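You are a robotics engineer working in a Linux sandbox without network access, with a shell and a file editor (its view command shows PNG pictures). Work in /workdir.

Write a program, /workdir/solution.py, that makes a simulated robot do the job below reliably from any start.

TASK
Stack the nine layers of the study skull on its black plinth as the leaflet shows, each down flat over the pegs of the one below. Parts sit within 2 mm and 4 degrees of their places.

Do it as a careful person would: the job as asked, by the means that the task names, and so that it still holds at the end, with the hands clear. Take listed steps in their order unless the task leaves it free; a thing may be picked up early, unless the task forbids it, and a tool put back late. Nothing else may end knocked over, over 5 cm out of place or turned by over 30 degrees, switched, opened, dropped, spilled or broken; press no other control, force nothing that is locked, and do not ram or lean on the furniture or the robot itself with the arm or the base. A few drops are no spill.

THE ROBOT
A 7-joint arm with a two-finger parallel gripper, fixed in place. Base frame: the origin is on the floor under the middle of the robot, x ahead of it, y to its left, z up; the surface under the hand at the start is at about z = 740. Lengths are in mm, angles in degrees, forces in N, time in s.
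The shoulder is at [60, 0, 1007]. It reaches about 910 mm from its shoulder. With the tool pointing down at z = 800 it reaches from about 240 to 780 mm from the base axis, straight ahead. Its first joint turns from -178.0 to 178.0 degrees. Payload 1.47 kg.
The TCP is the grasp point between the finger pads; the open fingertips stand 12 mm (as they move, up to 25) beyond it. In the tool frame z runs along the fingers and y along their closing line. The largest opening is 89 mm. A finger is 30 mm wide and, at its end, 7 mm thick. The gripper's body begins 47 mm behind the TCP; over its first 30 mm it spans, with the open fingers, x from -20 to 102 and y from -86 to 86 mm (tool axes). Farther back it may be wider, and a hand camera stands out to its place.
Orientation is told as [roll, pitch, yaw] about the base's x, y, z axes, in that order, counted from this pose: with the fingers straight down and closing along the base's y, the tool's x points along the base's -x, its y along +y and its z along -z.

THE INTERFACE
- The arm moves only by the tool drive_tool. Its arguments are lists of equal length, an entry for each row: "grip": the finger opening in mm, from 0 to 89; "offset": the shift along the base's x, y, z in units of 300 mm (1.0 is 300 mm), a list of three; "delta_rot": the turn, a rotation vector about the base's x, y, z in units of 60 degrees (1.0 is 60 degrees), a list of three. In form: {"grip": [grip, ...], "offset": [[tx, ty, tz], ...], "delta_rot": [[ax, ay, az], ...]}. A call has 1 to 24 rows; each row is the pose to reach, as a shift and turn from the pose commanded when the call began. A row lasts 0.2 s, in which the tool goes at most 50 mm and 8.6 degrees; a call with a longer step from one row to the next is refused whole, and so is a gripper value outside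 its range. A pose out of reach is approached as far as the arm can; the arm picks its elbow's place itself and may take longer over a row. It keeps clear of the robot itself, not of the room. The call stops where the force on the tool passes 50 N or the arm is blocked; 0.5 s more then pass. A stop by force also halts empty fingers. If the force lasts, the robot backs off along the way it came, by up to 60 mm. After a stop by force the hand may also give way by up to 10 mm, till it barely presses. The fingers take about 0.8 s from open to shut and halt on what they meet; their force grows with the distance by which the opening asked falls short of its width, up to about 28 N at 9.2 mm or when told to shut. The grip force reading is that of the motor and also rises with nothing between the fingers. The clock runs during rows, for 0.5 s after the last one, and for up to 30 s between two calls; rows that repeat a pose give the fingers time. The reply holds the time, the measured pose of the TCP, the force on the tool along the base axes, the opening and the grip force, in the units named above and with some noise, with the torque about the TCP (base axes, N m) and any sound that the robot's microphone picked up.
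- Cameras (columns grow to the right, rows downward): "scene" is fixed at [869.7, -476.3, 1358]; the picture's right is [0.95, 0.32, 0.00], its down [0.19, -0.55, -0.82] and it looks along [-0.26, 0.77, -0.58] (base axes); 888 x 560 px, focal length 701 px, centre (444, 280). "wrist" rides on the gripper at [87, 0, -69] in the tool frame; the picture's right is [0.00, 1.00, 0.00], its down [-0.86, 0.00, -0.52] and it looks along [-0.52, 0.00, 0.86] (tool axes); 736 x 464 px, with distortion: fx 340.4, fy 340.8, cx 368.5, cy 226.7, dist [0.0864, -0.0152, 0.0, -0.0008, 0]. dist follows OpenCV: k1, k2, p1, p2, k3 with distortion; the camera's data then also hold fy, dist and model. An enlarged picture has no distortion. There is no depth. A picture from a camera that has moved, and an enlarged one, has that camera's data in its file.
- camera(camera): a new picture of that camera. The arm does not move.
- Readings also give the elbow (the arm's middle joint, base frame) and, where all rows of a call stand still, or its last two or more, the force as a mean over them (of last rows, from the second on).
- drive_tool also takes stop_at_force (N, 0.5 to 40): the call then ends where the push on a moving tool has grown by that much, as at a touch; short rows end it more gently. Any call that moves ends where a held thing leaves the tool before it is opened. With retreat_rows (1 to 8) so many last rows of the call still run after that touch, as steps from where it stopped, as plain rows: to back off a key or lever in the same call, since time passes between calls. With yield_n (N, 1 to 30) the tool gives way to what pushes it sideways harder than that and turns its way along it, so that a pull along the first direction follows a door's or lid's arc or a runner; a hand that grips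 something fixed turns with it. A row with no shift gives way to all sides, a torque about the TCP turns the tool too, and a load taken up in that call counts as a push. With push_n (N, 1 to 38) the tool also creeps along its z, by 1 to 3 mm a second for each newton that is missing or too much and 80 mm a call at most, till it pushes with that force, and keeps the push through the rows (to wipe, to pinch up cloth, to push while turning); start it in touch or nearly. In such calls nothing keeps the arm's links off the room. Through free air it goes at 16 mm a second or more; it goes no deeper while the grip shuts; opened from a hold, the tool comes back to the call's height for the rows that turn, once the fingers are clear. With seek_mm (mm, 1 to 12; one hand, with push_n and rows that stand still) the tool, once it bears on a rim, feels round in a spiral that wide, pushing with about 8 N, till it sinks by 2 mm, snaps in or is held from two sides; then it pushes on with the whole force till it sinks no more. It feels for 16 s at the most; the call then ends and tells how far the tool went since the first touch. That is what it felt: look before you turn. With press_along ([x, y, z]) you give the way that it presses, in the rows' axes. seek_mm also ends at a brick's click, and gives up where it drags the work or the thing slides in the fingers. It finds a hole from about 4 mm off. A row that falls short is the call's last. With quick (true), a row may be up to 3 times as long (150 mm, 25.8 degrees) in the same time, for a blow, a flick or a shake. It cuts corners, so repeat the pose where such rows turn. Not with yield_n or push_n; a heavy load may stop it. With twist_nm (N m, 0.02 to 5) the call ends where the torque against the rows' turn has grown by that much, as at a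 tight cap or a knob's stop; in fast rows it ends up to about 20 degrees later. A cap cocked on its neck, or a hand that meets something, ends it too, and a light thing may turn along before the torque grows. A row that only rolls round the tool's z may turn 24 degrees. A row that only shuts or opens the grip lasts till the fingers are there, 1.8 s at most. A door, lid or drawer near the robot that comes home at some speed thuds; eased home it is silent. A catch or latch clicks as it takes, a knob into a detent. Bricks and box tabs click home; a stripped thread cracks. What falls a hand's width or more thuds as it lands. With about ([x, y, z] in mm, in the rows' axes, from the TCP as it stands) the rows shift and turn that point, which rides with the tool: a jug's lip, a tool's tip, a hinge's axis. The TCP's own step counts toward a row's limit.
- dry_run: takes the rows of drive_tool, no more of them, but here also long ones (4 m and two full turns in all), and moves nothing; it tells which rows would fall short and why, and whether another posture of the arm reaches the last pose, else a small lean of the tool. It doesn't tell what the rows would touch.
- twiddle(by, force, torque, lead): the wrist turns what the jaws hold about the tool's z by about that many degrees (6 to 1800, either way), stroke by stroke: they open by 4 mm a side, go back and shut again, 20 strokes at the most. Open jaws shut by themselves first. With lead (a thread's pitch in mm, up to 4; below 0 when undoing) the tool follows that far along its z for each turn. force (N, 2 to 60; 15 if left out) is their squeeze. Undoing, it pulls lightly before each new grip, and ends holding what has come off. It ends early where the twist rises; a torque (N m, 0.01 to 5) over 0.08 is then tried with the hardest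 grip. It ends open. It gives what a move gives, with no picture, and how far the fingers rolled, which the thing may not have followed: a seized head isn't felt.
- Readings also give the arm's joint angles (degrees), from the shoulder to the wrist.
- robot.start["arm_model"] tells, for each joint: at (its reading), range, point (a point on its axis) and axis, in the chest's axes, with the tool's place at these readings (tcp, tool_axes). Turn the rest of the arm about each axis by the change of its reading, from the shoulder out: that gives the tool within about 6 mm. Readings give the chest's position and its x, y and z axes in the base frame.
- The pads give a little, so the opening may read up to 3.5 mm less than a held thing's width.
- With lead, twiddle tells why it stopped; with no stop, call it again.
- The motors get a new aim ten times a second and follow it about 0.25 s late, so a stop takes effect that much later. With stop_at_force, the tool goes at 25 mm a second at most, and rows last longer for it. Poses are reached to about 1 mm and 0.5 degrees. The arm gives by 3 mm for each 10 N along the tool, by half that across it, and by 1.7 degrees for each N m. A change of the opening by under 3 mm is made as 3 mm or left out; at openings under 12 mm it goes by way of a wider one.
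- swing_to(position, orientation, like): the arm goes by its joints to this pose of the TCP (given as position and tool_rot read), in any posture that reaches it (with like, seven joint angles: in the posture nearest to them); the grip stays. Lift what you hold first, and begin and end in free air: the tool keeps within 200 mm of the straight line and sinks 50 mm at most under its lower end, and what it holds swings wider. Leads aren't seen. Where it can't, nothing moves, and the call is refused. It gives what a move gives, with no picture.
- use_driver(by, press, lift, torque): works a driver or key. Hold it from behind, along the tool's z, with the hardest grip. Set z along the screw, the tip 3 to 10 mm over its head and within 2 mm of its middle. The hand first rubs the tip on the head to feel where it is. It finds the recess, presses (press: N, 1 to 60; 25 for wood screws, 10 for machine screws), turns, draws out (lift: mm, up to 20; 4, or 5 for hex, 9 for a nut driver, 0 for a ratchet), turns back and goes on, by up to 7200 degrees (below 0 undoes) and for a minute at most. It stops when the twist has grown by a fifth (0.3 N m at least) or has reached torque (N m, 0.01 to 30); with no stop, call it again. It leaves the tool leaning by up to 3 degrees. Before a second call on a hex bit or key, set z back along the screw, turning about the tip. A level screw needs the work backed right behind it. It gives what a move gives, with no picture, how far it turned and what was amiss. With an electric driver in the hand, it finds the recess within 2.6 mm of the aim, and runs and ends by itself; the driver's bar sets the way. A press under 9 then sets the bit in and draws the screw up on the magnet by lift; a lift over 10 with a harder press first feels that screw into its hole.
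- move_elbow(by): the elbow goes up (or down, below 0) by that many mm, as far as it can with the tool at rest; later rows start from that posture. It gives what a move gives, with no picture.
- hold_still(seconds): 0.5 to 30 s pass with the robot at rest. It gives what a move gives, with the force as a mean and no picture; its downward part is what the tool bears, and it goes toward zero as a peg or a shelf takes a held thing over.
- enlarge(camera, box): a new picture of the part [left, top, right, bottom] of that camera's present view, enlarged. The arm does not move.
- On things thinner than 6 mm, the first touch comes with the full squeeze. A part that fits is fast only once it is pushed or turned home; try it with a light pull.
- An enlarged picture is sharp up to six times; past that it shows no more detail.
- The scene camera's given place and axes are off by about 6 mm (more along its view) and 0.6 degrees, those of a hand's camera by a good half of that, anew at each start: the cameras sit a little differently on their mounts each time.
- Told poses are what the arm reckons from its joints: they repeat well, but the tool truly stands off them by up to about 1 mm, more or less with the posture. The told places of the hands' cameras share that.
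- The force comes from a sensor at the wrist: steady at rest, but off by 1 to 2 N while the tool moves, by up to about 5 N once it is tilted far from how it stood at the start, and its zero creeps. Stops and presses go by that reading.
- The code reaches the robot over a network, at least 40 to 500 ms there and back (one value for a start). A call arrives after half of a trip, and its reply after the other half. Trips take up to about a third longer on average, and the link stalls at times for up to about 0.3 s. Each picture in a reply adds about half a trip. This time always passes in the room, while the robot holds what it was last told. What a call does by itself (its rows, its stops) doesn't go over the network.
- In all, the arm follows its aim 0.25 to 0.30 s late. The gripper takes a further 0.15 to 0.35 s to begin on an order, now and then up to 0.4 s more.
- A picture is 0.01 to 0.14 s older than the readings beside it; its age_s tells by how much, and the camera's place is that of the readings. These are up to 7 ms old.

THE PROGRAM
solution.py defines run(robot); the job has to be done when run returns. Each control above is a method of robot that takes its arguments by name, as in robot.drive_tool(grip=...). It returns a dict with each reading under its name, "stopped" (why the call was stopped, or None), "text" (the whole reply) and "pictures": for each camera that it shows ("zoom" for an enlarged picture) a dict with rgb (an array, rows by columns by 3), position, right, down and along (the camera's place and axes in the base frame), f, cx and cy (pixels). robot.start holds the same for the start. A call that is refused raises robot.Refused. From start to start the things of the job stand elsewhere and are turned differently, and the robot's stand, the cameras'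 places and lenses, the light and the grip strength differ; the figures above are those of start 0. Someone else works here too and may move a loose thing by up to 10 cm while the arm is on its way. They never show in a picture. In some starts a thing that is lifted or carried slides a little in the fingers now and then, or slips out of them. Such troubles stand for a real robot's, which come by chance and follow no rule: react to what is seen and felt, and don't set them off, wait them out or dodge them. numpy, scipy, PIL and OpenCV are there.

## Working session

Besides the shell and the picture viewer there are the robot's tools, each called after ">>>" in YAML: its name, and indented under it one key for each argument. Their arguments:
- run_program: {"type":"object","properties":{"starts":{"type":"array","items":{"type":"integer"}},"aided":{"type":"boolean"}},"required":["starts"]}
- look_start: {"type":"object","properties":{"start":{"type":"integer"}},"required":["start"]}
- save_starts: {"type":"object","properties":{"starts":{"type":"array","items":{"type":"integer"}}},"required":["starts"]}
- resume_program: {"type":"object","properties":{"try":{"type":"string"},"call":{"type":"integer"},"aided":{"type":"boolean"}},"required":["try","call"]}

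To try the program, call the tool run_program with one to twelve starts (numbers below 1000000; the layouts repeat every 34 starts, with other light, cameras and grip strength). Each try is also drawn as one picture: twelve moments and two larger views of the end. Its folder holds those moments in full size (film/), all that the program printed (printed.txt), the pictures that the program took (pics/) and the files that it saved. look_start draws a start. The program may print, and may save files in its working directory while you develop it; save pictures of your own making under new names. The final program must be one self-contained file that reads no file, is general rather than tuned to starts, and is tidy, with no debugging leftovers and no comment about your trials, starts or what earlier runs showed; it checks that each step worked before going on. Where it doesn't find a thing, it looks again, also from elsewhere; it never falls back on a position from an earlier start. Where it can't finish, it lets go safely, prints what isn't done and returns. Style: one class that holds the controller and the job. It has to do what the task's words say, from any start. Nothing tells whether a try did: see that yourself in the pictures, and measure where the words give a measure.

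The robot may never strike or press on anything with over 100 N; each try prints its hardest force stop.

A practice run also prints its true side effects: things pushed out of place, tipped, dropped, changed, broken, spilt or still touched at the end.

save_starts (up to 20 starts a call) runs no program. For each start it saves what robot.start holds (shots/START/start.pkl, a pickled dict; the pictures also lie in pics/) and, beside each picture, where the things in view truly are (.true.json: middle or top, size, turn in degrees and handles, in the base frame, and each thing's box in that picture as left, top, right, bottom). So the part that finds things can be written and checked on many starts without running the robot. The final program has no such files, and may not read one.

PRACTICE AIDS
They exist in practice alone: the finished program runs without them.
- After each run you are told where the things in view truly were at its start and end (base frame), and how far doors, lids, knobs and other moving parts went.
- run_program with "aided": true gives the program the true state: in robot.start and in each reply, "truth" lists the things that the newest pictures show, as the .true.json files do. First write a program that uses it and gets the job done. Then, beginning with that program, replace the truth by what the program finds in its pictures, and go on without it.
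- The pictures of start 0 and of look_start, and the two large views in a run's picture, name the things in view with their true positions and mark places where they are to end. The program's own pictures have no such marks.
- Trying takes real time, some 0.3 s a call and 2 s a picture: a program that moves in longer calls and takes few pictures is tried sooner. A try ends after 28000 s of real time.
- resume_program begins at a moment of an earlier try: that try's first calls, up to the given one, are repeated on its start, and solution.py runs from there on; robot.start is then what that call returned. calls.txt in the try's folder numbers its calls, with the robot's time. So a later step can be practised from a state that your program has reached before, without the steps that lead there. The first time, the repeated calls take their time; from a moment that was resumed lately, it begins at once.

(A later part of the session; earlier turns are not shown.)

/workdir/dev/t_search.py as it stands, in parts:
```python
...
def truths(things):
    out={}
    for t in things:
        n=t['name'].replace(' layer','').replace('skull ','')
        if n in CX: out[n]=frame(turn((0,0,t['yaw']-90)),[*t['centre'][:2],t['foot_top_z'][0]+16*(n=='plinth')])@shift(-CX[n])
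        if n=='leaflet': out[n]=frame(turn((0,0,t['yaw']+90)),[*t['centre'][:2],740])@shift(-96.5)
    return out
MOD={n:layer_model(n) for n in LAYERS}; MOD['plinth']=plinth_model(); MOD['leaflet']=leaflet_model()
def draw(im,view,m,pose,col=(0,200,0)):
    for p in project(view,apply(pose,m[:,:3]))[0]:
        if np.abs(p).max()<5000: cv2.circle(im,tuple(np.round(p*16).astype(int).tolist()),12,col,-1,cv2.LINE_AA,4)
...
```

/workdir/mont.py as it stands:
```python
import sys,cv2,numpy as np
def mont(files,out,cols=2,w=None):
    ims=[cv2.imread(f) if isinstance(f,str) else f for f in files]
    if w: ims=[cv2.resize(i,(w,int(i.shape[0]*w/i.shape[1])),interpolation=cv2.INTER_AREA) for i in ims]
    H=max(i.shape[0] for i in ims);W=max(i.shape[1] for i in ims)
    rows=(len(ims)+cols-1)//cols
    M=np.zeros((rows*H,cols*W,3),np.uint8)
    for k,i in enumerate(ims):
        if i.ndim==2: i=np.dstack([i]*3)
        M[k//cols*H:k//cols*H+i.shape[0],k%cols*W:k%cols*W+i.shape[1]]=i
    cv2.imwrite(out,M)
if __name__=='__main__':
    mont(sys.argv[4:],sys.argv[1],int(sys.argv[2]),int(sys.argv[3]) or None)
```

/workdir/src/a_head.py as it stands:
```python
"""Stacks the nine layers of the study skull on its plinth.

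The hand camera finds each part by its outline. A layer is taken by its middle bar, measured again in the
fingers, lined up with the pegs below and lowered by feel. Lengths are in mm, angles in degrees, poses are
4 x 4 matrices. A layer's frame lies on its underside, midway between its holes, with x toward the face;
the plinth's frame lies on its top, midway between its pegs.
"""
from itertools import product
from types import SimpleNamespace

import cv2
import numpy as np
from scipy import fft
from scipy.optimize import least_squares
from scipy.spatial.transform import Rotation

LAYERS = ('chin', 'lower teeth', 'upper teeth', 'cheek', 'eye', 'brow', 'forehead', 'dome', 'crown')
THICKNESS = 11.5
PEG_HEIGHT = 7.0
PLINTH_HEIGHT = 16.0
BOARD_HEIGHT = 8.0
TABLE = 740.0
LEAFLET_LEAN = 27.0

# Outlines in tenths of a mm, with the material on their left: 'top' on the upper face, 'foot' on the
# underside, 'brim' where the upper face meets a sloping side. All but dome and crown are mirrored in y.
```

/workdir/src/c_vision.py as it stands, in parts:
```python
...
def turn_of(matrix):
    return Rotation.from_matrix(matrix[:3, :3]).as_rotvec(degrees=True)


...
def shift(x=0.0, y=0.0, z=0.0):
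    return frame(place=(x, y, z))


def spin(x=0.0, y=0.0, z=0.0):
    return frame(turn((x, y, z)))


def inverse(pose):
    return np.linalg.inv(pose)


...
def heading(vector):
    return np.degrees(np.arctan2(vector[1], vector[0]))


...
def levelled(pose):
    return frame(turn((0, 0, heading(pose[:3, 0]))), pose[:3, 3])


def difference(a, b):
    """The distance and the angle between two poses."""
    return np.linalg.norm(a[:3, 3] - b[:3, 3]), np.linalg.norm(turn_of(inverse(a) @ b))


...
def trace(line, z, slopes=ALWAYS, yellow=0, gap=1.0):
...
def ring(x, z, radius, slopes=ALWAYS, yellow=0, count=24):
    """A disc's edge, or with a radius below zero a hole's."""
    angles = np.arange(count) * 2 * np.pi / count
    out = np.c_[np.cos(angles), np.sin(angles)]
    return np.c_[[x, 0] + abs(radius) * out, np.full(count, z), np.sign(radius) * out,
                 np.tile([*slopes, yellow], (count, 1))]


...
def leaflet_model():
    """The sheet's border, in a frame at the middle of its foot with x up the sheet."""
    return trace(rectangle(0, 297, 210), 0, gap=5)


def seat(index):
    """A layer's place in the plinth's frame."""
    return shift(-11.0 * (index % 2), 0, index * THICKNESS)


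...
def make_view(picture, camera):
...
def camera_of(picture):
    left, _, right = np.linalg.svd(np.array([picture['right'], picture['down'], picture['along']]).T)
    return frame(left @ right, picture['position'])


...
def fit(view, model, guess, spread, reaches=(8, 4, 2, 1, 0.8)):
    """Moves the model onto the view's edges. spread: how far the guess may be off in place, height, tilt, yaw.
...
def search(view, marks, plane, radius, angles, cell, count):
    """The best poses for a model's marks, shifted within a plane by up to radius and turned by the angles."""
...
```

View /workdir/a.png

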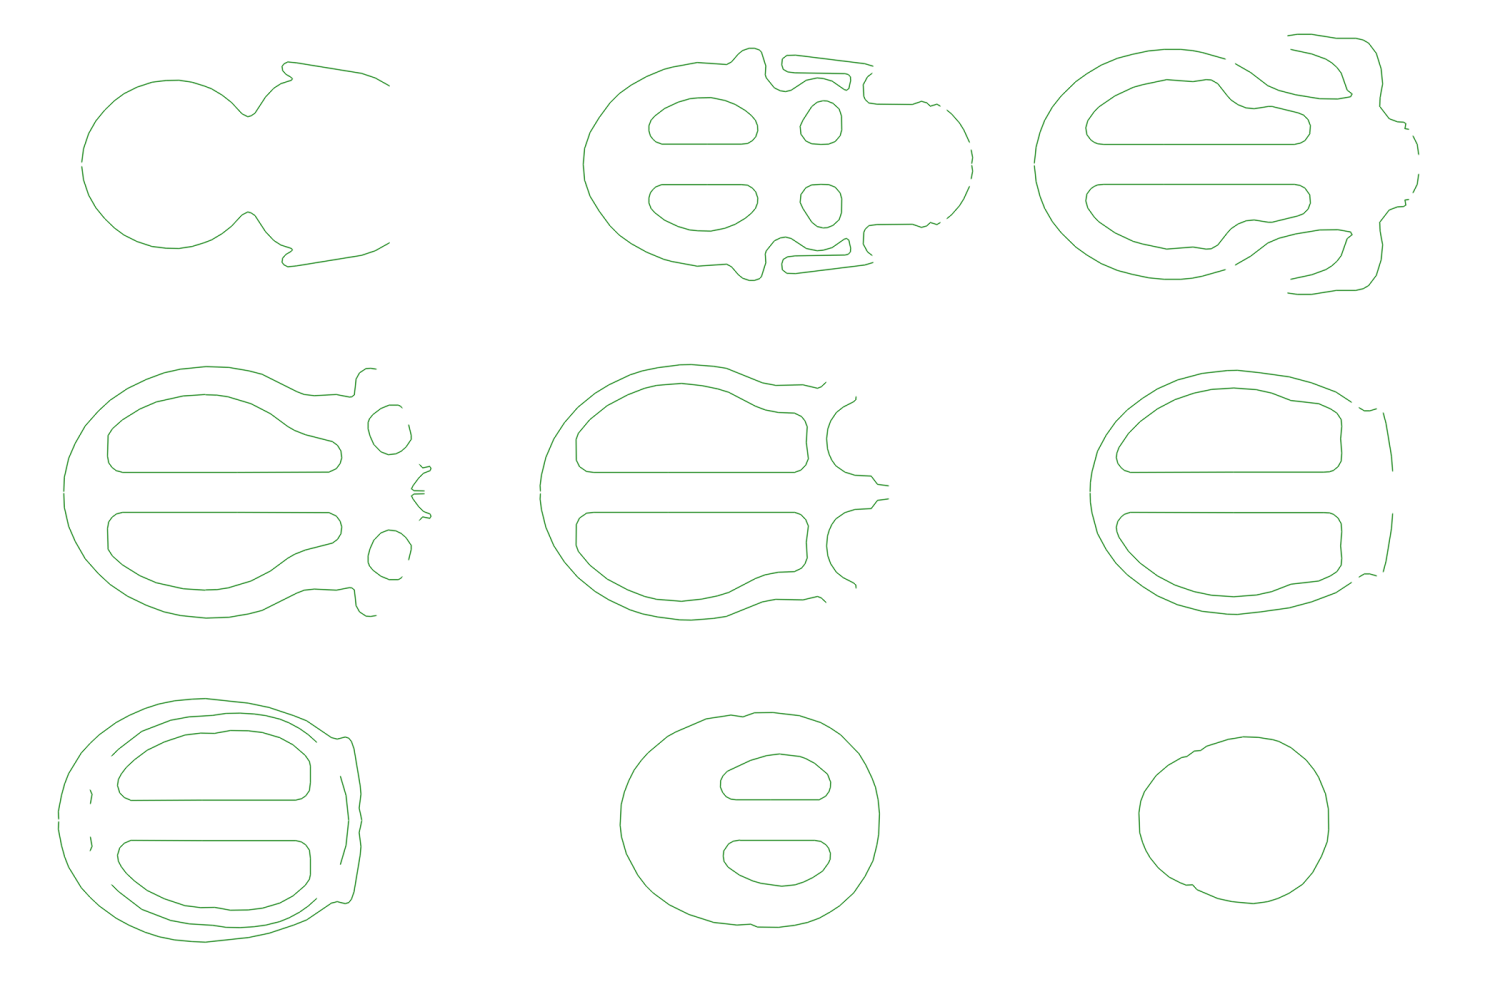

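```bash
cd /workdir; python3 - <<'E'
import json,pickle,numpy as np
for s in range(34):
    st=pickle.load(open(f'shots/{s}/start.pkl','rb'))
    o=[]
    for cam in('scene','wrist'):
        t=json.load(open(f'shots/{s}/pics/000_{cam}.true.json'))['things']
        o.append(len(t)); o+= [(x['centre'],x.get('yaw')) for x in t if 'leaflet' in x['name']]
    print(s,o,np.round(st['position']),np.round(st['arm_model']['point'][1]),st['chest position'],np.round(st['pictures']['scene']['position']))
print([x for s in range(34) for x in json.load(open(f'shots/{s}/pics/000_scene.true.json'))['things'] if 'size' not in x][:2])
print(st['arm_model'])
E
```

```text
0 [12, 12] [489. 215. 980.] [60.  0.  0.] [0.1, 0.1, 1007.0] [ 870. -476. 1358.]
1 [10, 10] [ 455.  -84. 1008.] [60.  0.  0.] [-0.0, 0.2, 1007.1] [ 958. -424. 1410.]
2 [11, 11] [222. 314. 998.] [60.  0.  0.] [0.0, -0.1, 1007.1] [ 457. -375. 1613.]
3 [13, ([839.0, -211.0, 873.0], -81.0), 13, ([839.0, -211.0, 873.0], -81.0)] [ 441. -302. 1016.] [60.  0.  0.] [-0.2, 0.1, 1007.1] [  63.  318. 1539.]
4 [11, 11] [ 278.  228. 1007.] [60.  0.  0.] [0.0, 0.0, 1006.9] [ 730. -338. 1647.]
5 [11, 11] [ 472.  249. 1081.] [60.  0.  0.] [0.0, -0.1, 1006.8] [ 619. -818. 1679.]
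6 [12, 12] [439. 275. 996.] [60.  0.  0.] [-0.1, 0.0, 1006.9] [  18. -524. 1608.]
7 [13, ([790.0, -163.0, 873.0], -87.0), 13, ([790.0, -163.0, 873.0], -87.0)] [ 480. -230. 1089.] [60.  0.  0.] [0.1, -0.0, 1006.9] [  72. -906. 1447.]
8 [11, 11] [ 300. -282.  991.] [60.  0.  0.] [-0.1, 0.2, 1006.9] [  51.  430. 1590.]
9 [11, 11] [ 361. -370. 1056.] [60.  0.  0.] [-0.2, -0.0, 1007.0] [ -40.  374. 1462.]
10 [13, ([828.0, -106.0, 873.0], -84.0), 13, ([828.0, -106.0, 873.0], -84.0)] [ 426. -181. 1010.] [60.  0.  0.] [0.1, -0.1, 1006.9] [ 118.  377. 1674.]
11 [11, 11] [ 188. -338. 1013.] [60.  0.  0.] [0.0, -0.0, 1006.8] [ -25.  312. 1633.]
12 [12, ([767.0, -315.0, 873.0], -93.0), 12, ([767.0, -315.0, 873.0], -93.0)] [ 457.  -75. 1035.] [60.  0.  0.] [0.0, 0.0, 1007.1] [ 225. -876. 1569.]
13 [11, 11] [ 4.500e+02 -1.000e+00  1.078e+03] [60.  0.  0.] [0.1, -0.1, 1007.0] [ -69.  279. 1637.]
14 [11, 11] [ 245. -443. 1011.] [60.  0.  0.] [-0.0, -0.1, 1007.0] [   7.  335. 1610.]
15 [12, 12] [ 446.  215. 1017.] [60.  0.  0.] [0.0, -0.1, 1007.1] [ 608. -398. 1540.]
16 [12, ([711.0, 537.0, 873.0], -37.0), 12, ([711.0, 537.0, 873.0], -37.0)] [ 351.  344. 1025.] [60.  0.  0.] [-0.0, -0.1, 1007.0] [ 631. -509. 1475.]
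17 [11, 11] [ 391.   15. 1071.] [60.  0.  0.] [-0.2, 0.0, 1007.1] [-196.  419. 1601.]
18 [11, 11] [ 386.  142. 1088.] [60.  0.  0.] [-0.1, 0.2, 1006.9] [-273.  624. 1609.]
19 [11, 11] [299. 282. 980.] [60.  0.  0.] [0.1, 0.2, 1007.1] [ 960. -477. 1387.]
20 [12, ([697.0, 505.0, 873.0], -49.0), 12, ([697.0, 505.0, 873.0], -49.0)] [ 399.  355. 1035.] [60.  0.  0.] [-0.2, 0.1, 1007.0] [ 617. -446. 1608.]
21 [11, 11] [ 258.  261. 1054.] [60.  0.  0.] [-0.1, -0.2, 1006.9] [ 797. -473. 1408.]
22 [10, 10] [ 246. -317. 1081.] [60.  0.  0.] [0.1, -0.1, 1007.2] [ -77. -774. 1404.]
23 [13, ([844.0, -137.0, 873.0], -85.0), 13, ([844.0, -137.0, 873.0], -85.0)] [ 461.  -38. 1006.] [60.  0.  0.] [0.0, 0.1, 1006.9] [  13. -981. 1792.]
24 [12, 12] [ 215.  400. 1047.] [60.  0.  0.] [0.1, -0.1, 1007.0] [ 612. -540. 1435.]
25 [11, 11] [ 370.   52. 1078.] [60.  0.  0.] [-0.0, -0.0, 1007.1] [  16.  661. 1617.]
26 [13, ([840.0, -146.0, 873.0], -83.0), 13, ([840.0, -146.0, 873.0], -83.0)] [462.  -6. 986.] [60.  0.  0.] [0.0, -0.2, 1007.1] [ 161. -933. 1905.]
27 [10, 10] [ 462.   -8. 1026.] [60.  0.  0.] [-0.1, -0.1, 1007.0] [ 777. -752. 1705.]
28 [11, 11] [ 426.   61. 1084.] [60.  0.  0.] [-0.0, 0.0, 1007.0] [  13.  573. 1654.]
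29 [11, 11] [ 278. -250. 1020.] [60.  0.  0.] [0.1, 0.1, 1006.9] [  -68. -1457.  1730.]
30 [12, 12] [ 216.  455. 1007.] [60.  0.  0.] [-0.1, -0.0, 1006.9] [ 810. -552. 1402.]
31 [10, 10] [ 165. -342. 1065.] [60.  0.  0.] [0.1, -0.1, 1007.0] [ 175. -998. 1396.]
32 [13, ([781.0, -271.0, 873.0], -92.0), 13, ([781.0, -271.0, 873.0], -92.0)] [459. -62. 980.] [60.  0.  0.] [0.0, -0.0, 1006.9] [  -5. -968. 1950.]
33 [11, 11] [ 390.  -14. 1075.] [60.  0.  0.] [-0.1, 0.2, 1006.9] [-183.  378. 1622.]
[{'name': 'yellow t-shirt', 'centre': [582.0, 484.0, 775.0], 'corners': [[485.0, 486.0, 772.0], [598.0, 363.0, 745.0], [696.0, 454.0, 743.0], [530.0, 570.0, 800.0]], 'top_z': 843.0, 'own_corners': [[557.0, 544.0, 741.0], [604.0, 493.0, 741.0], [570.0, 381.0, 742.0], [542.0, 460.0, 741.0]], 'lies_open': 0.17, 'neck': [561.0, 469.0, 817.0], 'box': [203, 65, 317, 144]}, {'name': 'yellow t-shirt', 'centre': [246.0, 718.0, 775.0], 'corners': [[177.0, 651.0, 772.0], [343.0, 644.0, 745.0], [348.0, 778.0, 743.0], [149.0, 742.0, 800.0]], 'top_z': 843.0, 'own_corners': [[186.0, 743.0, 741.0], [255.0, 740.0, 741.0], [311.0, 637.0, 742.0], [235.0, 673.0, 741.0]], 'lies_open': 0.17, 'neck': [242.0, 692.0, 817.0], 'box': [208, 105, 326, 184]}]
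{'at': [73.61, -53.63, -46.04, 123.11, -35.84, 98.29, -143.89], 'range': [[-175.0, 175.0], [-116.0, 118.0], [-175.0, 175.0], [-3.0, 181.0], [-175.0, 175.0], [-95.0, 178.0], [-175.0, 175.0]], 'point': [[60.0, 0.0, 0.0], [60.0, 0.0, 0.0], [-6.6, -226.3, 173.7], [35.8, -216.3, 203.1], [329.1, -58.8, 314.7], [329.1, -58.8, 314.7], [390.6, -14.0, 217.7]], 'axis': [[0.0, 0.0, 1.0], [-0.9593, 0.2822, 0.0], [-0.2273, -0.7725, 0.5929], [-0.5455, 0.6054, 0.5796], [0.7999, 0.5825, 0.1444], [-0.5887, 0.8083, 0.0002], [0.0, 0.0003, -1.0]], 'slides': [False, False, False, False, False, False, False], 'tcp': [390.5, -14.0, 67.9], 'tool_axes': [[-1.0, 0.0007, 0.0], [0.0007, 1.0, 0.0003], [0.0, 0.0003, -1.0]]}
```

```bash
cd /workdir; cat > dev/t_leaf.py <<'E'
from t_search import *
ims=[]
marks=np.vstack([trace([(0,210),(0,-210)],0,gap=5),trace([(135,-210),(135,210)],265,gap=5)])
for s in range(34):
    p=pickle.load(open(f'shots/{s}/start.pkl','rb'))['pictures']['scene']; T=truths(json.load(open(f'shots/{s}/pics/000_scene.true.json'))['things'])
    v=make_view(p,camera_of(p)); im=p['rgb'][...,::-1].copy(); t0=time.time()
    az=heading(T['plinth'][:3,3])
    C=search(v,marks,spin(z=az)@shift(700,0,740),500,range(-80,81,2),8,8)
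    R=[fit(v,MOD['leaflet'],c@spin(y=LEAFLET_LEAN-90),(30,3,1,5),(60,30,15,8,4)) for c in C]
    R.sort(key=lambda r:-r.score); r=R[0]
    draw(im,v,MOD['leaflet'],r.pose,(0,0,255)); P=r.pose@spin(y=90-LEAFLET_LEAN)
    print(s,np.round([r.score for r in R[:4]],2),P[:3,3].round(),round(heading(P[:3,0])-az),(inverse(P)@T['plinth'])[:2,3].round(),(inverse(T['leaflet'])@P)[:3,3].round() if 'leaflet' in T else '',round(time.time()-t0,1))
    ims.append(im)
mont(ims,'a.png',6,330)
E
cd /workdir; PYTHONPATH=dev python3 dev/t_leaf.py
```

```text
Traceback (most recent call last):
  File "/workdir/dev/t_leaf.py", line 1, in <module>
    from t_search import *
  File "/workdir/dev/t_search.py", line 2, in <module>
    exec(open('src/a_head.py').read()+open('dev/outlines.py').read()+open('src/c_vision.py').read())
    ~~~~^^^^^^^^^^^^^^^^^^^^^^^^^^^^^^^^^^^^^^^^^^^^^^^^^^^^^^^^^^^^^^^^^^^^^^^^^^^^^^^^^^^^^^^^^^^^
  File "<string>", line 11, in <module>
ModuleNotFoundError: No module named 'cv2'
```

View /workdir/a.png

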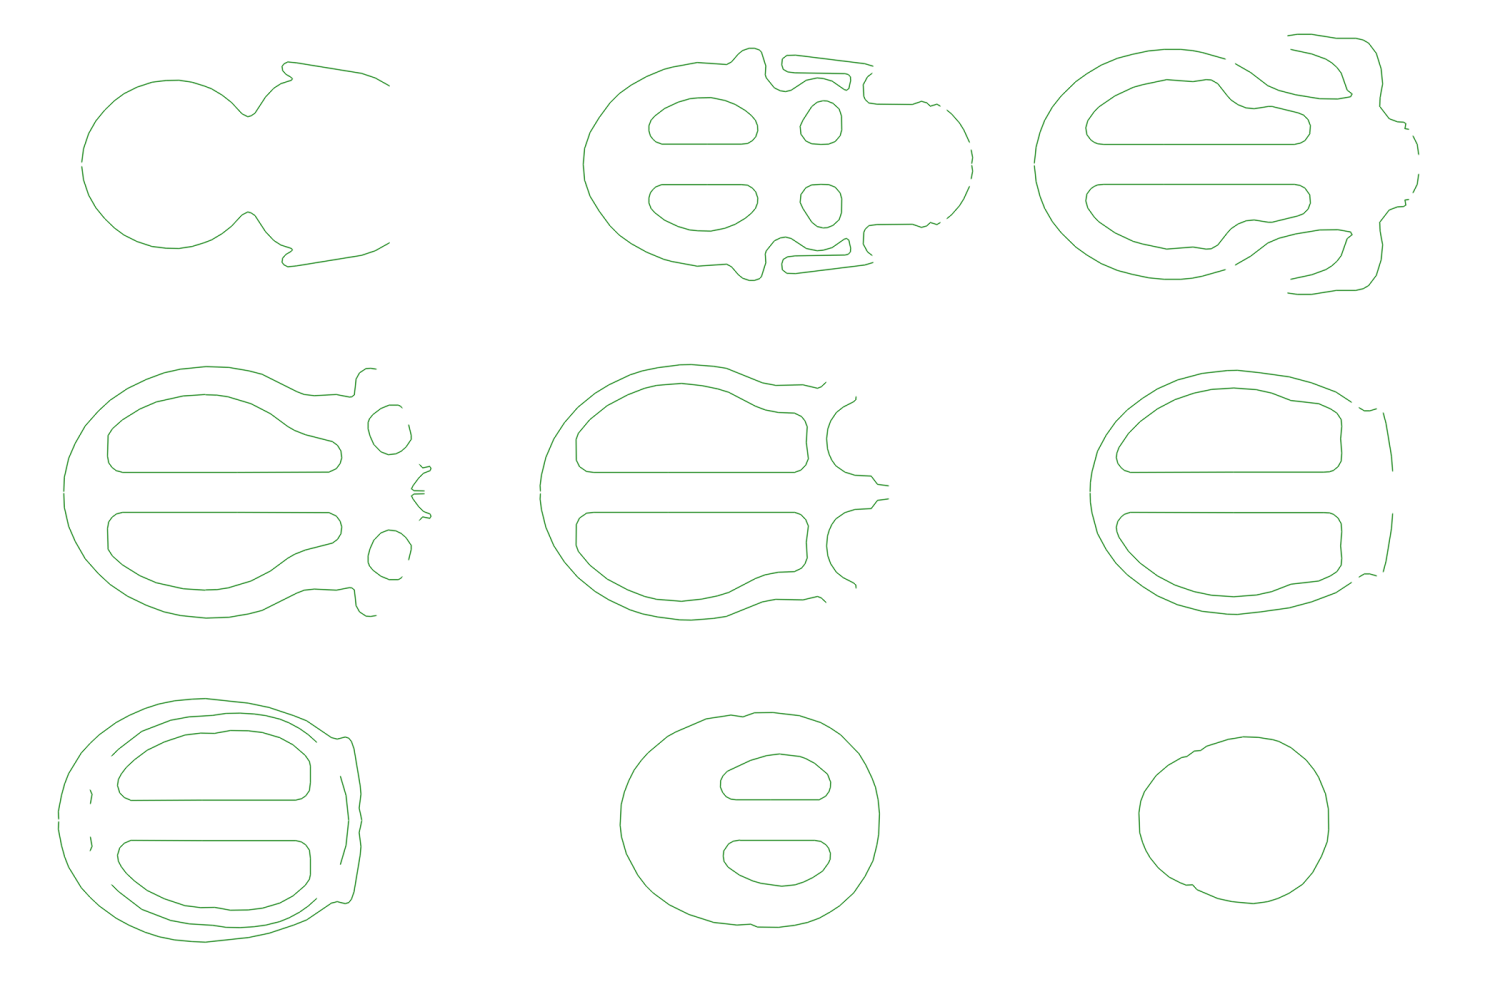

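```bash
cd /workdir; python3 dev/t_leaf.py
```

```text
0 [0.33 0.32 0.29 0.23] [838. 289. 740.] -37 [-183.  -79.]  0.1
1 [0.35 0.31 0.31 0.28] [592. 778. 740.] -19 [ -26. -523.]  0.1
2 [0.33 0.33 0.32 0.31] [633. 839. 740.] -50 [ 147. -498.]  0.1
3 [0.69 0.32 0.3  0.29] [ 758. -236.  740.] 27 [-206.   93.] [ 12. -12.  -0.] 0.1
4 [0.27 0.12 0.12 0.09] [610.  63. 740.] -61 [-145.   40.]  0.1
5 [0.34 0.31 0.28 0.27] [758. 193. 740.] -49 [-163.   41.]  0.1
6 [0.69 0.33 0.31 0.27] [737. -45. 739.] 8 [-251. -106.]  0.1
7 [0.36 0.35 0.33 0.32] [ 629. -339.  740.] -40 [-176.  -47.] [ -73. -167.   -0.] 0.1
8 [0.32 0.32 0.3  0.3 ] [ 890. -433.  740.] 69 [ 82. 492.]  0.1
9 [0.65 0.34 0.34 0.33] [ 737. -152.  741.] 24 [-255.  -96.]  0.1
10 [0.33 0.28 0.17 0.16] [ 944. -422.  740.] 70 [106. 486.] [ 179. -326.    0.] 0.1
11 [0.7  0.33 0.31 0.31] [ 710. -184.  738.] 17 [-258.   -0.]  0.1
12 [0.34 0.31 0.27 0.25] [876.  54. 740.] -20 [ -95. -573.] [186. 374.   0.] 0.1
13 [0.37 0.34 0.31 0.25] [225. 282. 740.] 21 [ 166. -233.]  0.1
14 [0.98 0.43 0.34 0.34] [ 722. -139.  747.] 21 [-211.  -43.]  0.1
15 [0.38 0.33 0.3  0.27] [723. 404. 740.] -59 [-204. -147.]  0.1
16 [0.34 0.32 0.28 0.25] [499. 806. 740.] -33 [ 127. -474.] [184. 331.  -0.] 0.1
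17 [0.35 0.34 0.33 0.32] [381. -68. 740.] 16 [259. 183.]  0.2
18 [0.64 0.64 0.32 0.3 ] [536. 663. 742.] -7 [-207.  -29.]  0.2
19 [0.35 0.34 0.32 0.31] [857. 187. 740.] -37 [-241.   53.]  0.2
20 [0.35 0.34 0.33 0.33] [195. 244. 740.] 20 [ 255. -237.] [-454.  132.    0.] 0.2
21 [1.   1.   0.49 0.34] [743. 447. 749.] 11 [-188.   20.]  0.2
22 [0.94 0.94 0.51 0.48] [ 730. -268.  741.] 27 [-202.   38.]  0.1
23 [0.32 0.26 0.26 0.26] [903. 215. 740.] -36 [   9. -533.] [186. 346.   0.] 0.1
24 [0.93 0.64 0.52 0.47] [757. 409. 747.] 22 [-196.   -6.]  0.2
25 [0.73 0.39 0.31 0.24] [665. 475. 739.] 2 [-161.  -32.]  0.2
26 [0.36 0.36 0.35 0.32] [ 260. -356.  740.] 15 [280. 208.] [-504. -137.   -0.] 0.2
27 [0.71 0.7  0.3  0.27] [713. 431. 740.] 30 [-346.  -60.]  0.2
28 [0.69 0.69 0.36 0.31] [723. 406. 738.] 12 [-258.  -16.]  0.2
29 [0.37 0.35 0.34 0.31] [ 604. -331.  740.] -34 [-323.   -8.]  0.1
30 [0.34 0.34 0.32 0.32] [480. 770. 740.] -25 [  60. -477.]  0.1
31 [0.36 0.34 0.34 0.33] [ 664. -476.  740.] -30 [-246.  -78.]  0.2
32 [0.36 0.33 0.33 0.32] [ 199. -472.  740.] 29 [311. 194.] [-478. -221.   -0.] 0.1
33 [0.34 0.3  0.29 0.29] [1044.  356.  740.] 70 [ 86. 465.]  0.2
```

```bash
cd /workdir; cat > dev/t_leaf2.py <<'E'
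from t_search import *
ims=[]
for s in (3,7,12,16,23,32):
    p=pickle.load(open(f'shots/{s}/start.pkl','rb'))['pictures']['scene']; T=truths(json.load(open(f'shots/{s}/pics/000_scene.true.json'))['things'])
    v=make_view(p,camera_of(p)); im=p['rgb'][...,::-1].copy()
    P=T['leaflet']@spin(y=LEAFLET_LEAN-90)
    draw(im,v,MOD['leaflet'],P,(0,0,255)); r=fit(v,MOD['leaflet'],P,(30,30,10,5),(40,30,16,8,4,2)); draw(im,v,MOD['leaflet'],r.pose); print(s,r.support,r.score,(inverse(T['leaflet'])@r.pose)[:3,3].round(1),turn_of(inverse(P)@r.pose).round(1))
    ims.append(im)
mont(ims,'a.png',3,660)
E
python3 dev/t_leaf2.py
```

```text
3 1.0 0.9475524475524476 [ 2.6 -2.7 12.8] [1.  2.9 0.3]
7 0.9895104895104895 0.9895104895104895 [ -0.7 -14.2  24.8] [-0.9  2.6 -0.3]
12 1.0 0.9755244755244755 [ 5.8  1.9 11.3] [-0.5  3.3 -0.4]
16 0.9965034965034965 0.9965034965034965 [-14.8  -6.7  14.3] [-1.4  3.3 -0.4]
23 0.9965034965034965 0.9965034965034965 [-8.  -1.1 14.3] [-1.   3.4 -0. ]
32 0.9965034965034965 0.9965034965034965 [-17.4  -9.8   9.3] [-0.3  3.8  0.7]
```

View /workdir/a.png

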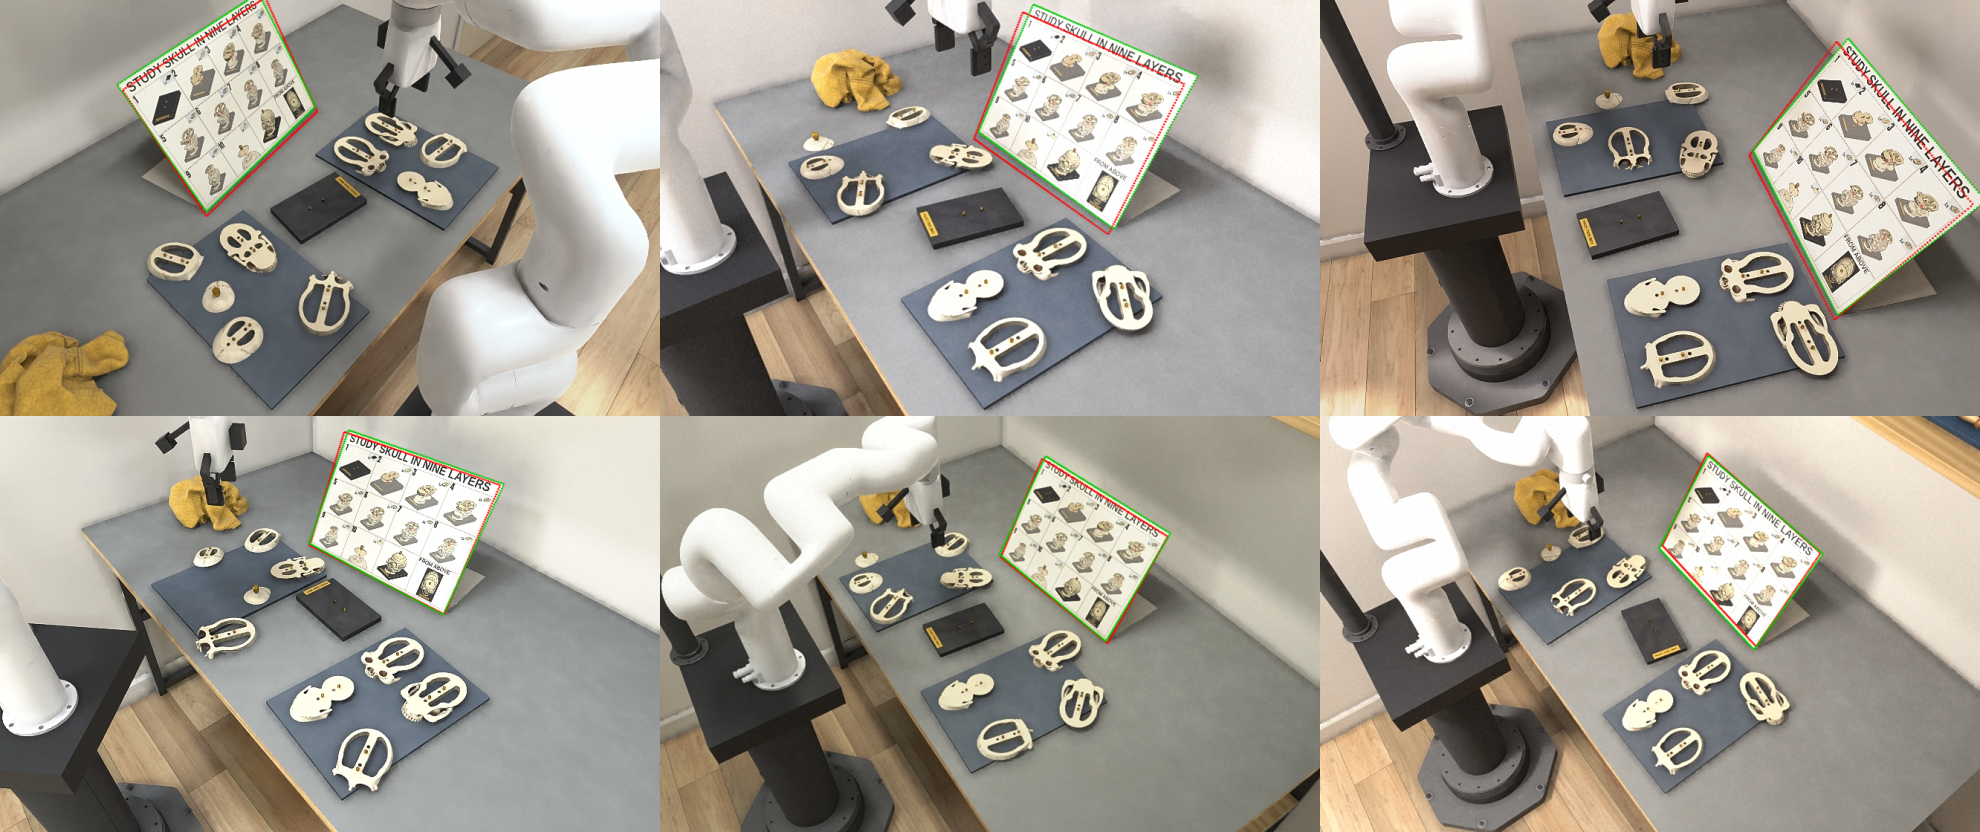

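```bash
cd /workdir; sed -i 's/LEAFLET_LEAN = 27.0/LEAFLET_LEAN = 30.0/' src/a_head.py; sed -i 's/rectangle(0, 297, 210)/rectangle(10, 307, 210)/' src/c_vision.py
cat > dev/t_leaf.py <<'E'
from t_search import *
marks=np.vstack([trace([(5,210),(5,-210)],9,gap=5),trace([(153,-210),(153,210)],266,gap=5)])
o=[]
for s in range(34):
    p=pickle.load(open(f'shots/{s}/start.pkl','rb'))['pictures']['scene']; T=truths(json.load(open(f'shots/{s}/pics/000_scene.true.json'))['things'])
    v=make_view(p,camera_of(p)); t0=time.time()
    az=heading(T['plinth'][:3,3])
    C=search(v,marks,spin(z=az)@shift(700,0,740),500,range(-80,81,2),10,15)
    R=[fit(v,MOD['leaflet'],c@spin(y=LEAFLET_LEAN-90),(40,10,1,5),(60,30,15,8,4)) for c in C]
    k=np.argmax([r.score for r in R]); r=R[k]; P=r.pose@spin(y=90-LEAFLET_LEAN)
    print(s,k,np.round(sorted([r.score for r in R])[::-1][:4],2),P[:3,3].round(),round(heading(P[:3,0])-az),(inverse(P)@T['plinth'])[:2,3].round(),(inverse(T['leaflet'])@P)[:3,3].round() if 'leaflet' in T else '',round(time.time()-t0,1))
    o.append(levelled(P))
pickle.dump(o,open('dev/leaflets.pkl','wb'))
E
python3 dev/t_leaf.py
cat > dev/t_parts.py <<'E'
from t_search import *
def marks_of(m): return m[(m[:,5]<-9)&(m[:,7]==0)|(m[:,7]>0)&(m[:,5]<-9)&(m[:,6]>9)]
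MK={n:marks_of(m) for n,m in MOD.items()}; MK['crown']=np.vstack([MK['crown'],ring(-1.8,23,6.9,yellow=1,count=60)])
Lg=[l for l in pickle.load(open('runs/006_start3/log.pkl','rb')) if l['tag'][0]=='surveyz']
T=truths(json.load(open(f'shots/3/pics/000_scene.true.json'))['things'])
print(Lg[0]['pic']['f'],Lg[0]['pic']['cx'],Lg[0]['pic']['cy'])
def test(v,n,T,c,rad):
    C=search(v,MK[n],shift(c[0],c[1],756 if n=='plinth' else 748),rad,range(0,360,5),2.5,3)
    R=[fit(v,MOD[n],c,(10,8,3,10),(6,3,2,1.5)) for c in C]
    return [(round(float(r.score),2),round(float(np.linalg.norm((r.pose-T[n])[:2,3]))),round(difference(r.pose,T[n])[1])) for r in R]
for n in list(LAYERS)+['plinth']:
    t0=time.time()
    for l in Lg[:3]:
        v=make_view(l['pic'],camera_of(l['pic'])); print(n,test(v,n,T,v.camera[:2,3],450),end=' | ')
    print(round(time.time()-t0,1))
for s in range(0,34,4):
    p=pickle.load(open(f'shots/{s}/start.pkl','rb'))['pictures']['scene']; T=truths(json.load(open(f'shots/{s}/pics/000_scene.true.json'))['things']); v=make_view(p,camera_of(p))
    print(s,[(n[:4],max(test(v,n,T,T['plinth'][:2,3],450))) for n in list(LAYERS)+['plinth'] if n in T])
E
python3 dev/t_parts.py
```

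```text
0 6 [0.33 0.31 0.24 0.23] [586. 767. 741.] -20 [  38. -509.]  0.1
1 12 [0.99 0.37 0.34 0.34] [761. 396. 747.] 23 [-214.   17.]  0.2
2 10 [0.91 0.51 0.33 0.33] [674. 457. 743.] 7 [-145.  -63.]  0.2
3 0 [0.95 0.52 0.52 0.37] [ 742. -229.  744.] 28 [-189.   86.] [-2. -3.  4.] 0.2
4 5 [0.94 0.48 0.32 0.27] [685. 430. 743.] 37 [-290.   -2.]  0.2
5 1 [1.   0.55 0.51 0.34] [718. 383. 741.] 17 [-127.   -2.]  0.2
6 2 [0.93 0.47 0.34 0.32] [724. -49. 741.] 8 [-237. -104.]  0.2
7 3 [0.34 0.32 0.32 0.3 ] [849. 196. 741.] -25 [  57. -523.] [174. 355.   1.] 0.3
8 4 [0.96 0.34 0.31 0.3 ] [677. -88. 751.] 13 [-158.   -6.]  0.2
9 4 [0.34 0.33 0.33 0.32] [ 960. -517.  737.] 84 [-18. 556.]  0.2
10 0 [0.94 0.52 0.48 0.36] [ 726. -103.  749.] 16 [-154.   26.] [-5. 14.  9.] 0.2
11 0 [0.94 0.52 0.51 0.43] [ 688. -175.  750.] 18 [-235.   -1.]  0.2
12 0 [0.98 0.52 0.5  0.35] [ 671. -308.  743.] 28 [-308.   61.] [1. 2. 3.] 0.2
13 6 [0.35 0.34 0.34 0.34] [ 493. -164.  740.] 20 [298. 271.]  0.2
14 0 [1.   0.57 0.52 0.36] [ 716. -139.  739.] 20 [-205.  -44.]  0.2
15 0 [0.4  0.34 0.32 0.31] [707. 393. 739.] -59 [-193. -131.]  0.2
16 1 [0.99 0.52 0.37 0.35] [646. 440. 746.] 23 [-128.  -27.] [-20.  -7.   6.] 0.2
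17 0 [1.   0.52 0.39 0.34] [633. 475. 739.] 10 [-303.  -44.]  0.2
18 0 [0.36 0.35 0.33 0.32] [915. 548. 744.] 50 [ 46. 509.]  0.2
19 4 [1.   0.99 0.36 0.35] [768. 347. 755.] 23 [-134.   60.]  0.2
20 6 [0.37 0.35 0.31 0.29] [346.  85. 743.] 20 [263. -17.] [-444.  -87.    3.] 0.2
21 0 [1.   1.   0.59 0.45] [739. 443. 741.] 11 [-182.   20.]  0.2
22 0 [1.   0.57 0.56 0.52] [ 722. -268.  734.] 27 [-194.   38.]  0.2
23 0 [1.   0.58 0.49 0.44] [ 735. -148.  746.] 19 [-235.   33.] [-13.  -1.   6.] 0.2
24 0 [1.   0.58 0.54 0.44] [752. 404. 740.] 22 [-188.   -7.]  0.2
25 0 [1.   0.56 0.56 0.53] [649. 474. 747.] 3 [-148.  -38.]  0.2
26 1 [1.   0.51 0.34 0.32] [ 733. -170.  743.] 22 [-189.   44.] [-13. -11.   3.] 0.2
27 0 [1.   0.55 0.52 0.51] [710. 410. 747.] 30 [-328.  -52.]  0.2
28 8 [0.47 0.42 0.33 0.31] [210.  61. 736.] 21 [ 350. -100.]  0.2
29 2 [0.33 0.32 0.32 0.31] [795. 285. 741.] -25 [ -81. -555.]  0.2
30 2 [1.   0.45 0.35 0.33] [658. 397. 748.] 23 [-135.    7.]  0.1
31 7 [1.   0.49 0.36 0.33] [ 723. -318.  752.] 35 [-242.   35.]  0.2
32 0 [1.   0.51 0.5  0.34] [ 662. -277.  741.] 27 [-153.   -5.] [-23. -10.   1.] 0.2
33 5 [0.99 0.37 0.34 0.32] [653. 459. 755.] 13 [-138.  -23.]  0.2
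350.1 367.6 225.3
chin [(0.93, 4, 1), (0.24, 192, 1), (0.4, 19, 41)] | chin [(0.94, 4, 1), (0.32, 495, 59), (0.36, 15, 40)] | chin [(0.95, 3, 1), (0.45, 27, 43), (0.21, 490, 24)] | 1.0
lower teeth [(0.29, 465, 4), (0.2, 349, 176), (0.2, 508, 92)] | lower teeth [(0.85, 5, 0), (0.25, 464, 4), (0.3, 33, 180)] | lower teeth [(0.99, 5, 2), (0.28, 188, 92), (0.25, 140, 156)] | 0.8
upper teeth [(0.94, 5, 1), (0.39, 119, 1), (0.36, 59, 180)] | upper teeth [(0.94, 4, 1), (0.43, 123, 1), (0.33, 612, 159)] | upper teeth [(0.47, 127, 4), (0.28, 605, 158), (0.37, 577, 22)] | 0.8
cheek [(0.97, 5, 1), (0.36, 197, 85), (0.35, 181, 95)] | cheek [(0.97, 4, 1), (0.49, 392, 119), (0.31, 178, 95)] | cheek [(0.95, 4, 1), (0.51, 399, 121), (0.39, 423, 61)] | 0.8
eye [(0.47, 484, 33), (0.39, 449, 146), (0.5, 379, 118)] | eye [(0.93, 4, 1), (0.58, 495, 34), (0.48, 375, 116)] | eye [(0.99, 4, 1), (0.43, 46, 179), (0.53, 367, 117)] | 0.9
brow [(0.86, 6, 1), (0.45, 200, 84), (0.42, 146, 85)] | brow [(0.88, 5, 0), (0.63, 483, 34), (0.45, 207, 84)] | brow [(0.63, 497, 35), (0.46, 212, 84), (0.34, 641, 64)] | 0.9
forehead [(0.44, 465, 21), (0.56, 463, 159), (0.51, 642, 64)] | forehead [(0.98, 7, 0), (0.39, 463, 21), (0.51, 458, 160)] | forehead [(0.96, 5, 1), (0.44, 26, 180), (0.31, 289, 107)] | 1.1
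dome [(0.32, 629, 87), (0.46, 511, 87), (0.19, 522, 119)] | dome [(0.32, 633, 95), (0.5, 202, 89), (0.3, 617, 91)] | dome [(0.99, 5, 0), (0.38, 216, 91), (0.38, 214, 113)] | 1.1
crown [(0.3, 475, 75), (0.21, 444, 17), (0.16, 571, 144)] | crown [(0.97, 5, 0), (0.42, 473, 129), (0.28, 572, 42)] | crown [(1.0, 5, 1), (0.63, 480, 156), (0.39, 494, 76)] | 1.0
plinth [(0.62, 5, 0), (0.33, 25, 180), (0.35, 54, 180)] | plinth [(0.79, 3, 1), (0.47, 209, 12), (0.39, 277, 12)] | plinth [(0.68, 6, 2), (0.19, 170, 4), (0.23, 205, 172)] | 1.3
0 [('chin', (0.9, 8, 1)), ('lowe', (0.82, 13, 1)), ('uppe', (0.93, 8, 1)), ('chee', (0.94, 8, 1)), ('eye', (0.91, 10, 1)), ('brow', (0.91, 7, 1)), ('fore', (0.91, 22, 1)), ('dome', (0.42, 282, 51)), ('crow', (0.97, 23, 2)), ('plin', (0.52, 263, 90))]
4 [('chin', (0.96, 12, 0)), ('lowe', (0.95, 12, 0)), ('uppe', (0.95, 12, 0)), ('chee', (0.97, 12, 0)), ('eye', (0.98, 14, 1)), ('brow', (0.87, 12, 1)), ('fore', (0.98, 11, 1)), ('dome', (0.96, 12, 8)), ('crow', (0.72, 16, 8)), ('plin', (0.7, 17, 2))]
8 [('chin', (0.95, 11, 1)), ('lowe', (0.96, 7, 1)), ('uppe', (0.92, 11, 1)), ('chee', (0.96, 10, 1)), ('eye', (0.97, 6, 1)), ('brow', (0.92, 10, 1)), ('fore', (0.97, 8, 6)), ('dome', (1.0, 8, 1)), ('crow', (0.93, 8, 2)), ('plin', (0.62, 6, 0))]
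12 [('chin', (0.93, 11, 0)), ('lowe', (0.94, 14, 1)), ('uppe', (0.94, 12, 1)), ('chee', (0.96, 10, 1)), ('eye', (0.97, 16, 1)), ('brow', (0.96, 11, 1)), ('fore', (0.4, 681, 1)), ('dome', (1.0, 20, 0)), ('crow', (0.98, 14, 2)), ('plin', (0.74, 11, 1))]
16 [('chin', (0.95, 8, 1)), ('lowe', (0.9, 3, 1)), ('uppe', (0.96, 7, 1)), ('chee', (0.95, 7, 1)), ('eye', (0.98, 6, 6)), ('brow', (0.91, 9, 1)), ('fore', (0.91, 8, 1)), ('dome', (0.54, 13, 175)), ('crow', (0.94, 5, 7)), ('plin', (0.66, 3, 1))]
20 [('chin', (0.88, 8, 1)), ('lowe', (0.94, 4, 1)), ('uppe', (0.92, 8, 1)), ('chee', (0.94, 7, 1)), ('eye', (0.96, 7, 0)), ('brow', (0.8, 9, 1)), ('fore', (0.46, 721, 80)), ('dome', (0.97, 2, 1)), ('crow', (0.74, 5, 14)), ('plin', (0.62, 6, 1))]
24 [('chin', (0.88, 11, 1)), ('lowe', (0.87, 14, 1)), ('uppe', (0.94, 10, 0)), ('chee', (0.93, 12, 0)), ('eye', (0.97, 14, 1)), ('brow', (0.9, 11, 1)), ('fore', (0.43, 714, 118)), ('dome', (0.83, 9, 9)), ('crow', (0.99, 16, 2)), ('plin', (0.64, 15, 1))]
28 [('chin', (0.96, 3, 1)), ('lowe', (0.96, 6, 1)), ('uppe', (0.91, 2, 1)), ('chee', (0.94, 3, 1)), ('eye', (0.99, 7, 1)), ('brow', (0.95, 4, 1)), ('fore', (0.93, 7, 5)), ('dome', (0.98, 7, 7)), ('crow', (1.0, 6, 1)), ('plin', (0.76, 13, 1))]
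32 [('chin', (0.95, 14, 1)), ('lowe', (0.92, 16, 2)), ('uppe', (0.92, 12, 1)), ('chee', (0.97, 13, 1)), ('eye', (0.98, 18, 1)), ('brow', (0.95, 13, 1)), ('fore', (0.59, 569, 179)), ('dome', (0.97, 14, 2)), ('crow', (0.61, 19, 8)), ('plin', (0.71, 18, 2))]
```

```bash
cd /workdir; cat >> src/c_vision.py <<'E'
E
python3 - <<'E'
import re
s=open('/workdir/src/c_vision.py').read()
s=s.replace('''def seat(index):''','''def marks_of(name, model):
    """The edges by which a thing is searched for, in a few level planes."""
    if name == 'leaflet':
        back = np.tan(np.radians(LEAFLET_LEAN))
        rows = [trace([(9 * back, 210), (9 * back, -210)], 9, gap=5)]
        rows += [trace([(266 * back, -210), (266 * back, 210)], 266, gap=5)]
        rows += [trace([(z * back + 8 * side, 210 * side), (z * back - 8 * side, 210 * side)], z)
                 for z in (40, 90, 140, 190, 240) for side in (-1, 1)]
        return np.vstack(rows)
    marks = model[(model[:, 5] < -9) & ((model[:, 7] == 0) | (model[:, 6] > 9))]
    return np.vstack([marks, ring(-1.8, 23, 6.9, yellow=1, count=60)]) if name == 'crown' else marks


def seat(index):''')
open('/workdir/src/c_vision.py','w').write(s)
E
sed -i "s/^marks=.*/marks=marks_of('leaflet',None)/; s/,10,15)/,10,10)/" dev/t_leaf.py; python3 dev/t_leaf.py | cut -c1-100
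```

```text
0 0 [1.   1.   0.76 0.19] [758. 415. 754.] 27 [-193.  -15.]  0.2
1 0 [1.   0.8  0.3  0.29] [761. 396. 747.] 23 [-214.   17.]  0.2
2 0 [0.91 0.4  0.33 0.33] [674. 457. 743.] 7 [-145.  -63.]  0.2
3 0 [0.95 0.55 0.52 0.29] [ 742. -229.  744.] 28 [-189.   86.] [-2. -3.  4.] 0.2
4 0 [0.94 0.37 0.28 0.18] [685. 430. 743.] 37 [-290.   -2.]  0.2
5 0 [1.   0.55 0.35 0.24] [718. 383. 741.] 17 [-127.   -2.]  0.2
6 0 [0.93 0.93 0.3  0.28] [724. -49. 741.] 8 [-237. -104.]  0.3
7 0 [0.99 0.99 0.33 0.32] [ 689. -182.  756.] 24 [-183.  -16.] [ -6. -14.  16.] 0.2
8 0 [0.96 0.34 0.13 0.1 ] [677. -88. 751.] 13 [-158.   -6.]  0.2
9 0 [1.   1.   0.38 0.33] [ 703. -136.  760.] 27 [-225.  -99.]  0.2
10 0 [0.94 0.52 0.36 0.27] [ 726. -103.  749.] 16 [-154.   26.] [-5. 14.  9.] 0.2
11 0 [0.94 0.52 0.34 0.33] [ 688. -175.  750.] 18 [-235.   -1.]  0.2
12 0 [0.98 0.5  0.3  0.12] [ 671. -308.  743.] 28 [-308.   61.] [1. 2. 3.] 0.2
13 0 [1.   0.34 0.3  0.28] [692. 457. 754.] 18 [-283.  -34.]  0.2
14 0 [1.   0.57 0.43 0.35] [ 716. -139.  739.] 20 [-205.  -44.]  0.2
15 0 [0.98 0.98 0.98 0.32] [661. 500. 754.] 18 [-232.   57.]  0.2
16 0 [0.99 0.99 0.36 0.33] [646. 440. 746.] 23 [-128.  -27.] [-20.  -7.   6.] 0.2
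17 0 [1.   0.78 0.5  0.15] [633. 475. 739.] 10 [-303.  -44.]  0.2
18 0 [0.94 0.94 0.33 0.29] [508. 655. 762.] -6 [-182.  -37.]  0.2
19 0 [1.   1.   0.35 0.34] [768. 347. 755.] 23 [-134.   60.]  0.2
20 1 [0.76 0.74 0.33 0.27] [625. 427. 752.] 16 [-172.  -71.] [ -9. -11.  12.] 0.2
21 0 [1.   0.99 0.81 0.39] [739. 443. 741.] 11 [-182.   20.]  0.2
22 4 [1.   1.   0.56 0.52] [ 723. -268.  734.] 27 [-195.   38.]  0.2
23 0 [1.   1.   0.33 0.31] [ 735. -148.  746.] 19 [-235.   33.] [-13.  -1.   6.] 0.2
24 0 [1.   1.   0.52 0.49] [752. 404. 740.] 22 [-188.   -7.]  0.2
25 0 [1.   0.54 0.51 0.5 ] [649. 474. 747.] 3 [-148.  -38.]  0.2
26 0 [1.   0.51 0.37 0.33] [ 733. -170.  743.] 22 [-189.   44.] [-13. -11.   3.] 0.2
27 0 [1. 1. 1. 1.] [710. 410. 747.] 30 [-328.  -52.]  0.2
28 0 [0.99 0.46 0.38 0.16] [707. 404. 748.] 12 [-243.  -21.]  0.2
29 1 [1.   1.   1.   0.33] [674. -93. 745.] 17 [-290.   14.]  0.2
30 0 [1.   1.   0.39 0.35] [658. 397. 748.] 23 [-135.    7.]  0.2
31 0 [1.   1.   0.83 0.34] [ 723. -318.  752.] 35 [-242.   35.]  0.2
32 0 [1.   0.34 0.34 0.34] [ 662. -277.  741.] 27 [-153.   -5.] [-23. -10.   1.] 0.2
33 0 [0.99 0.4  0.3  0.26] [653. 459. 755.] 13 [-138.  -23.]  0.2
```

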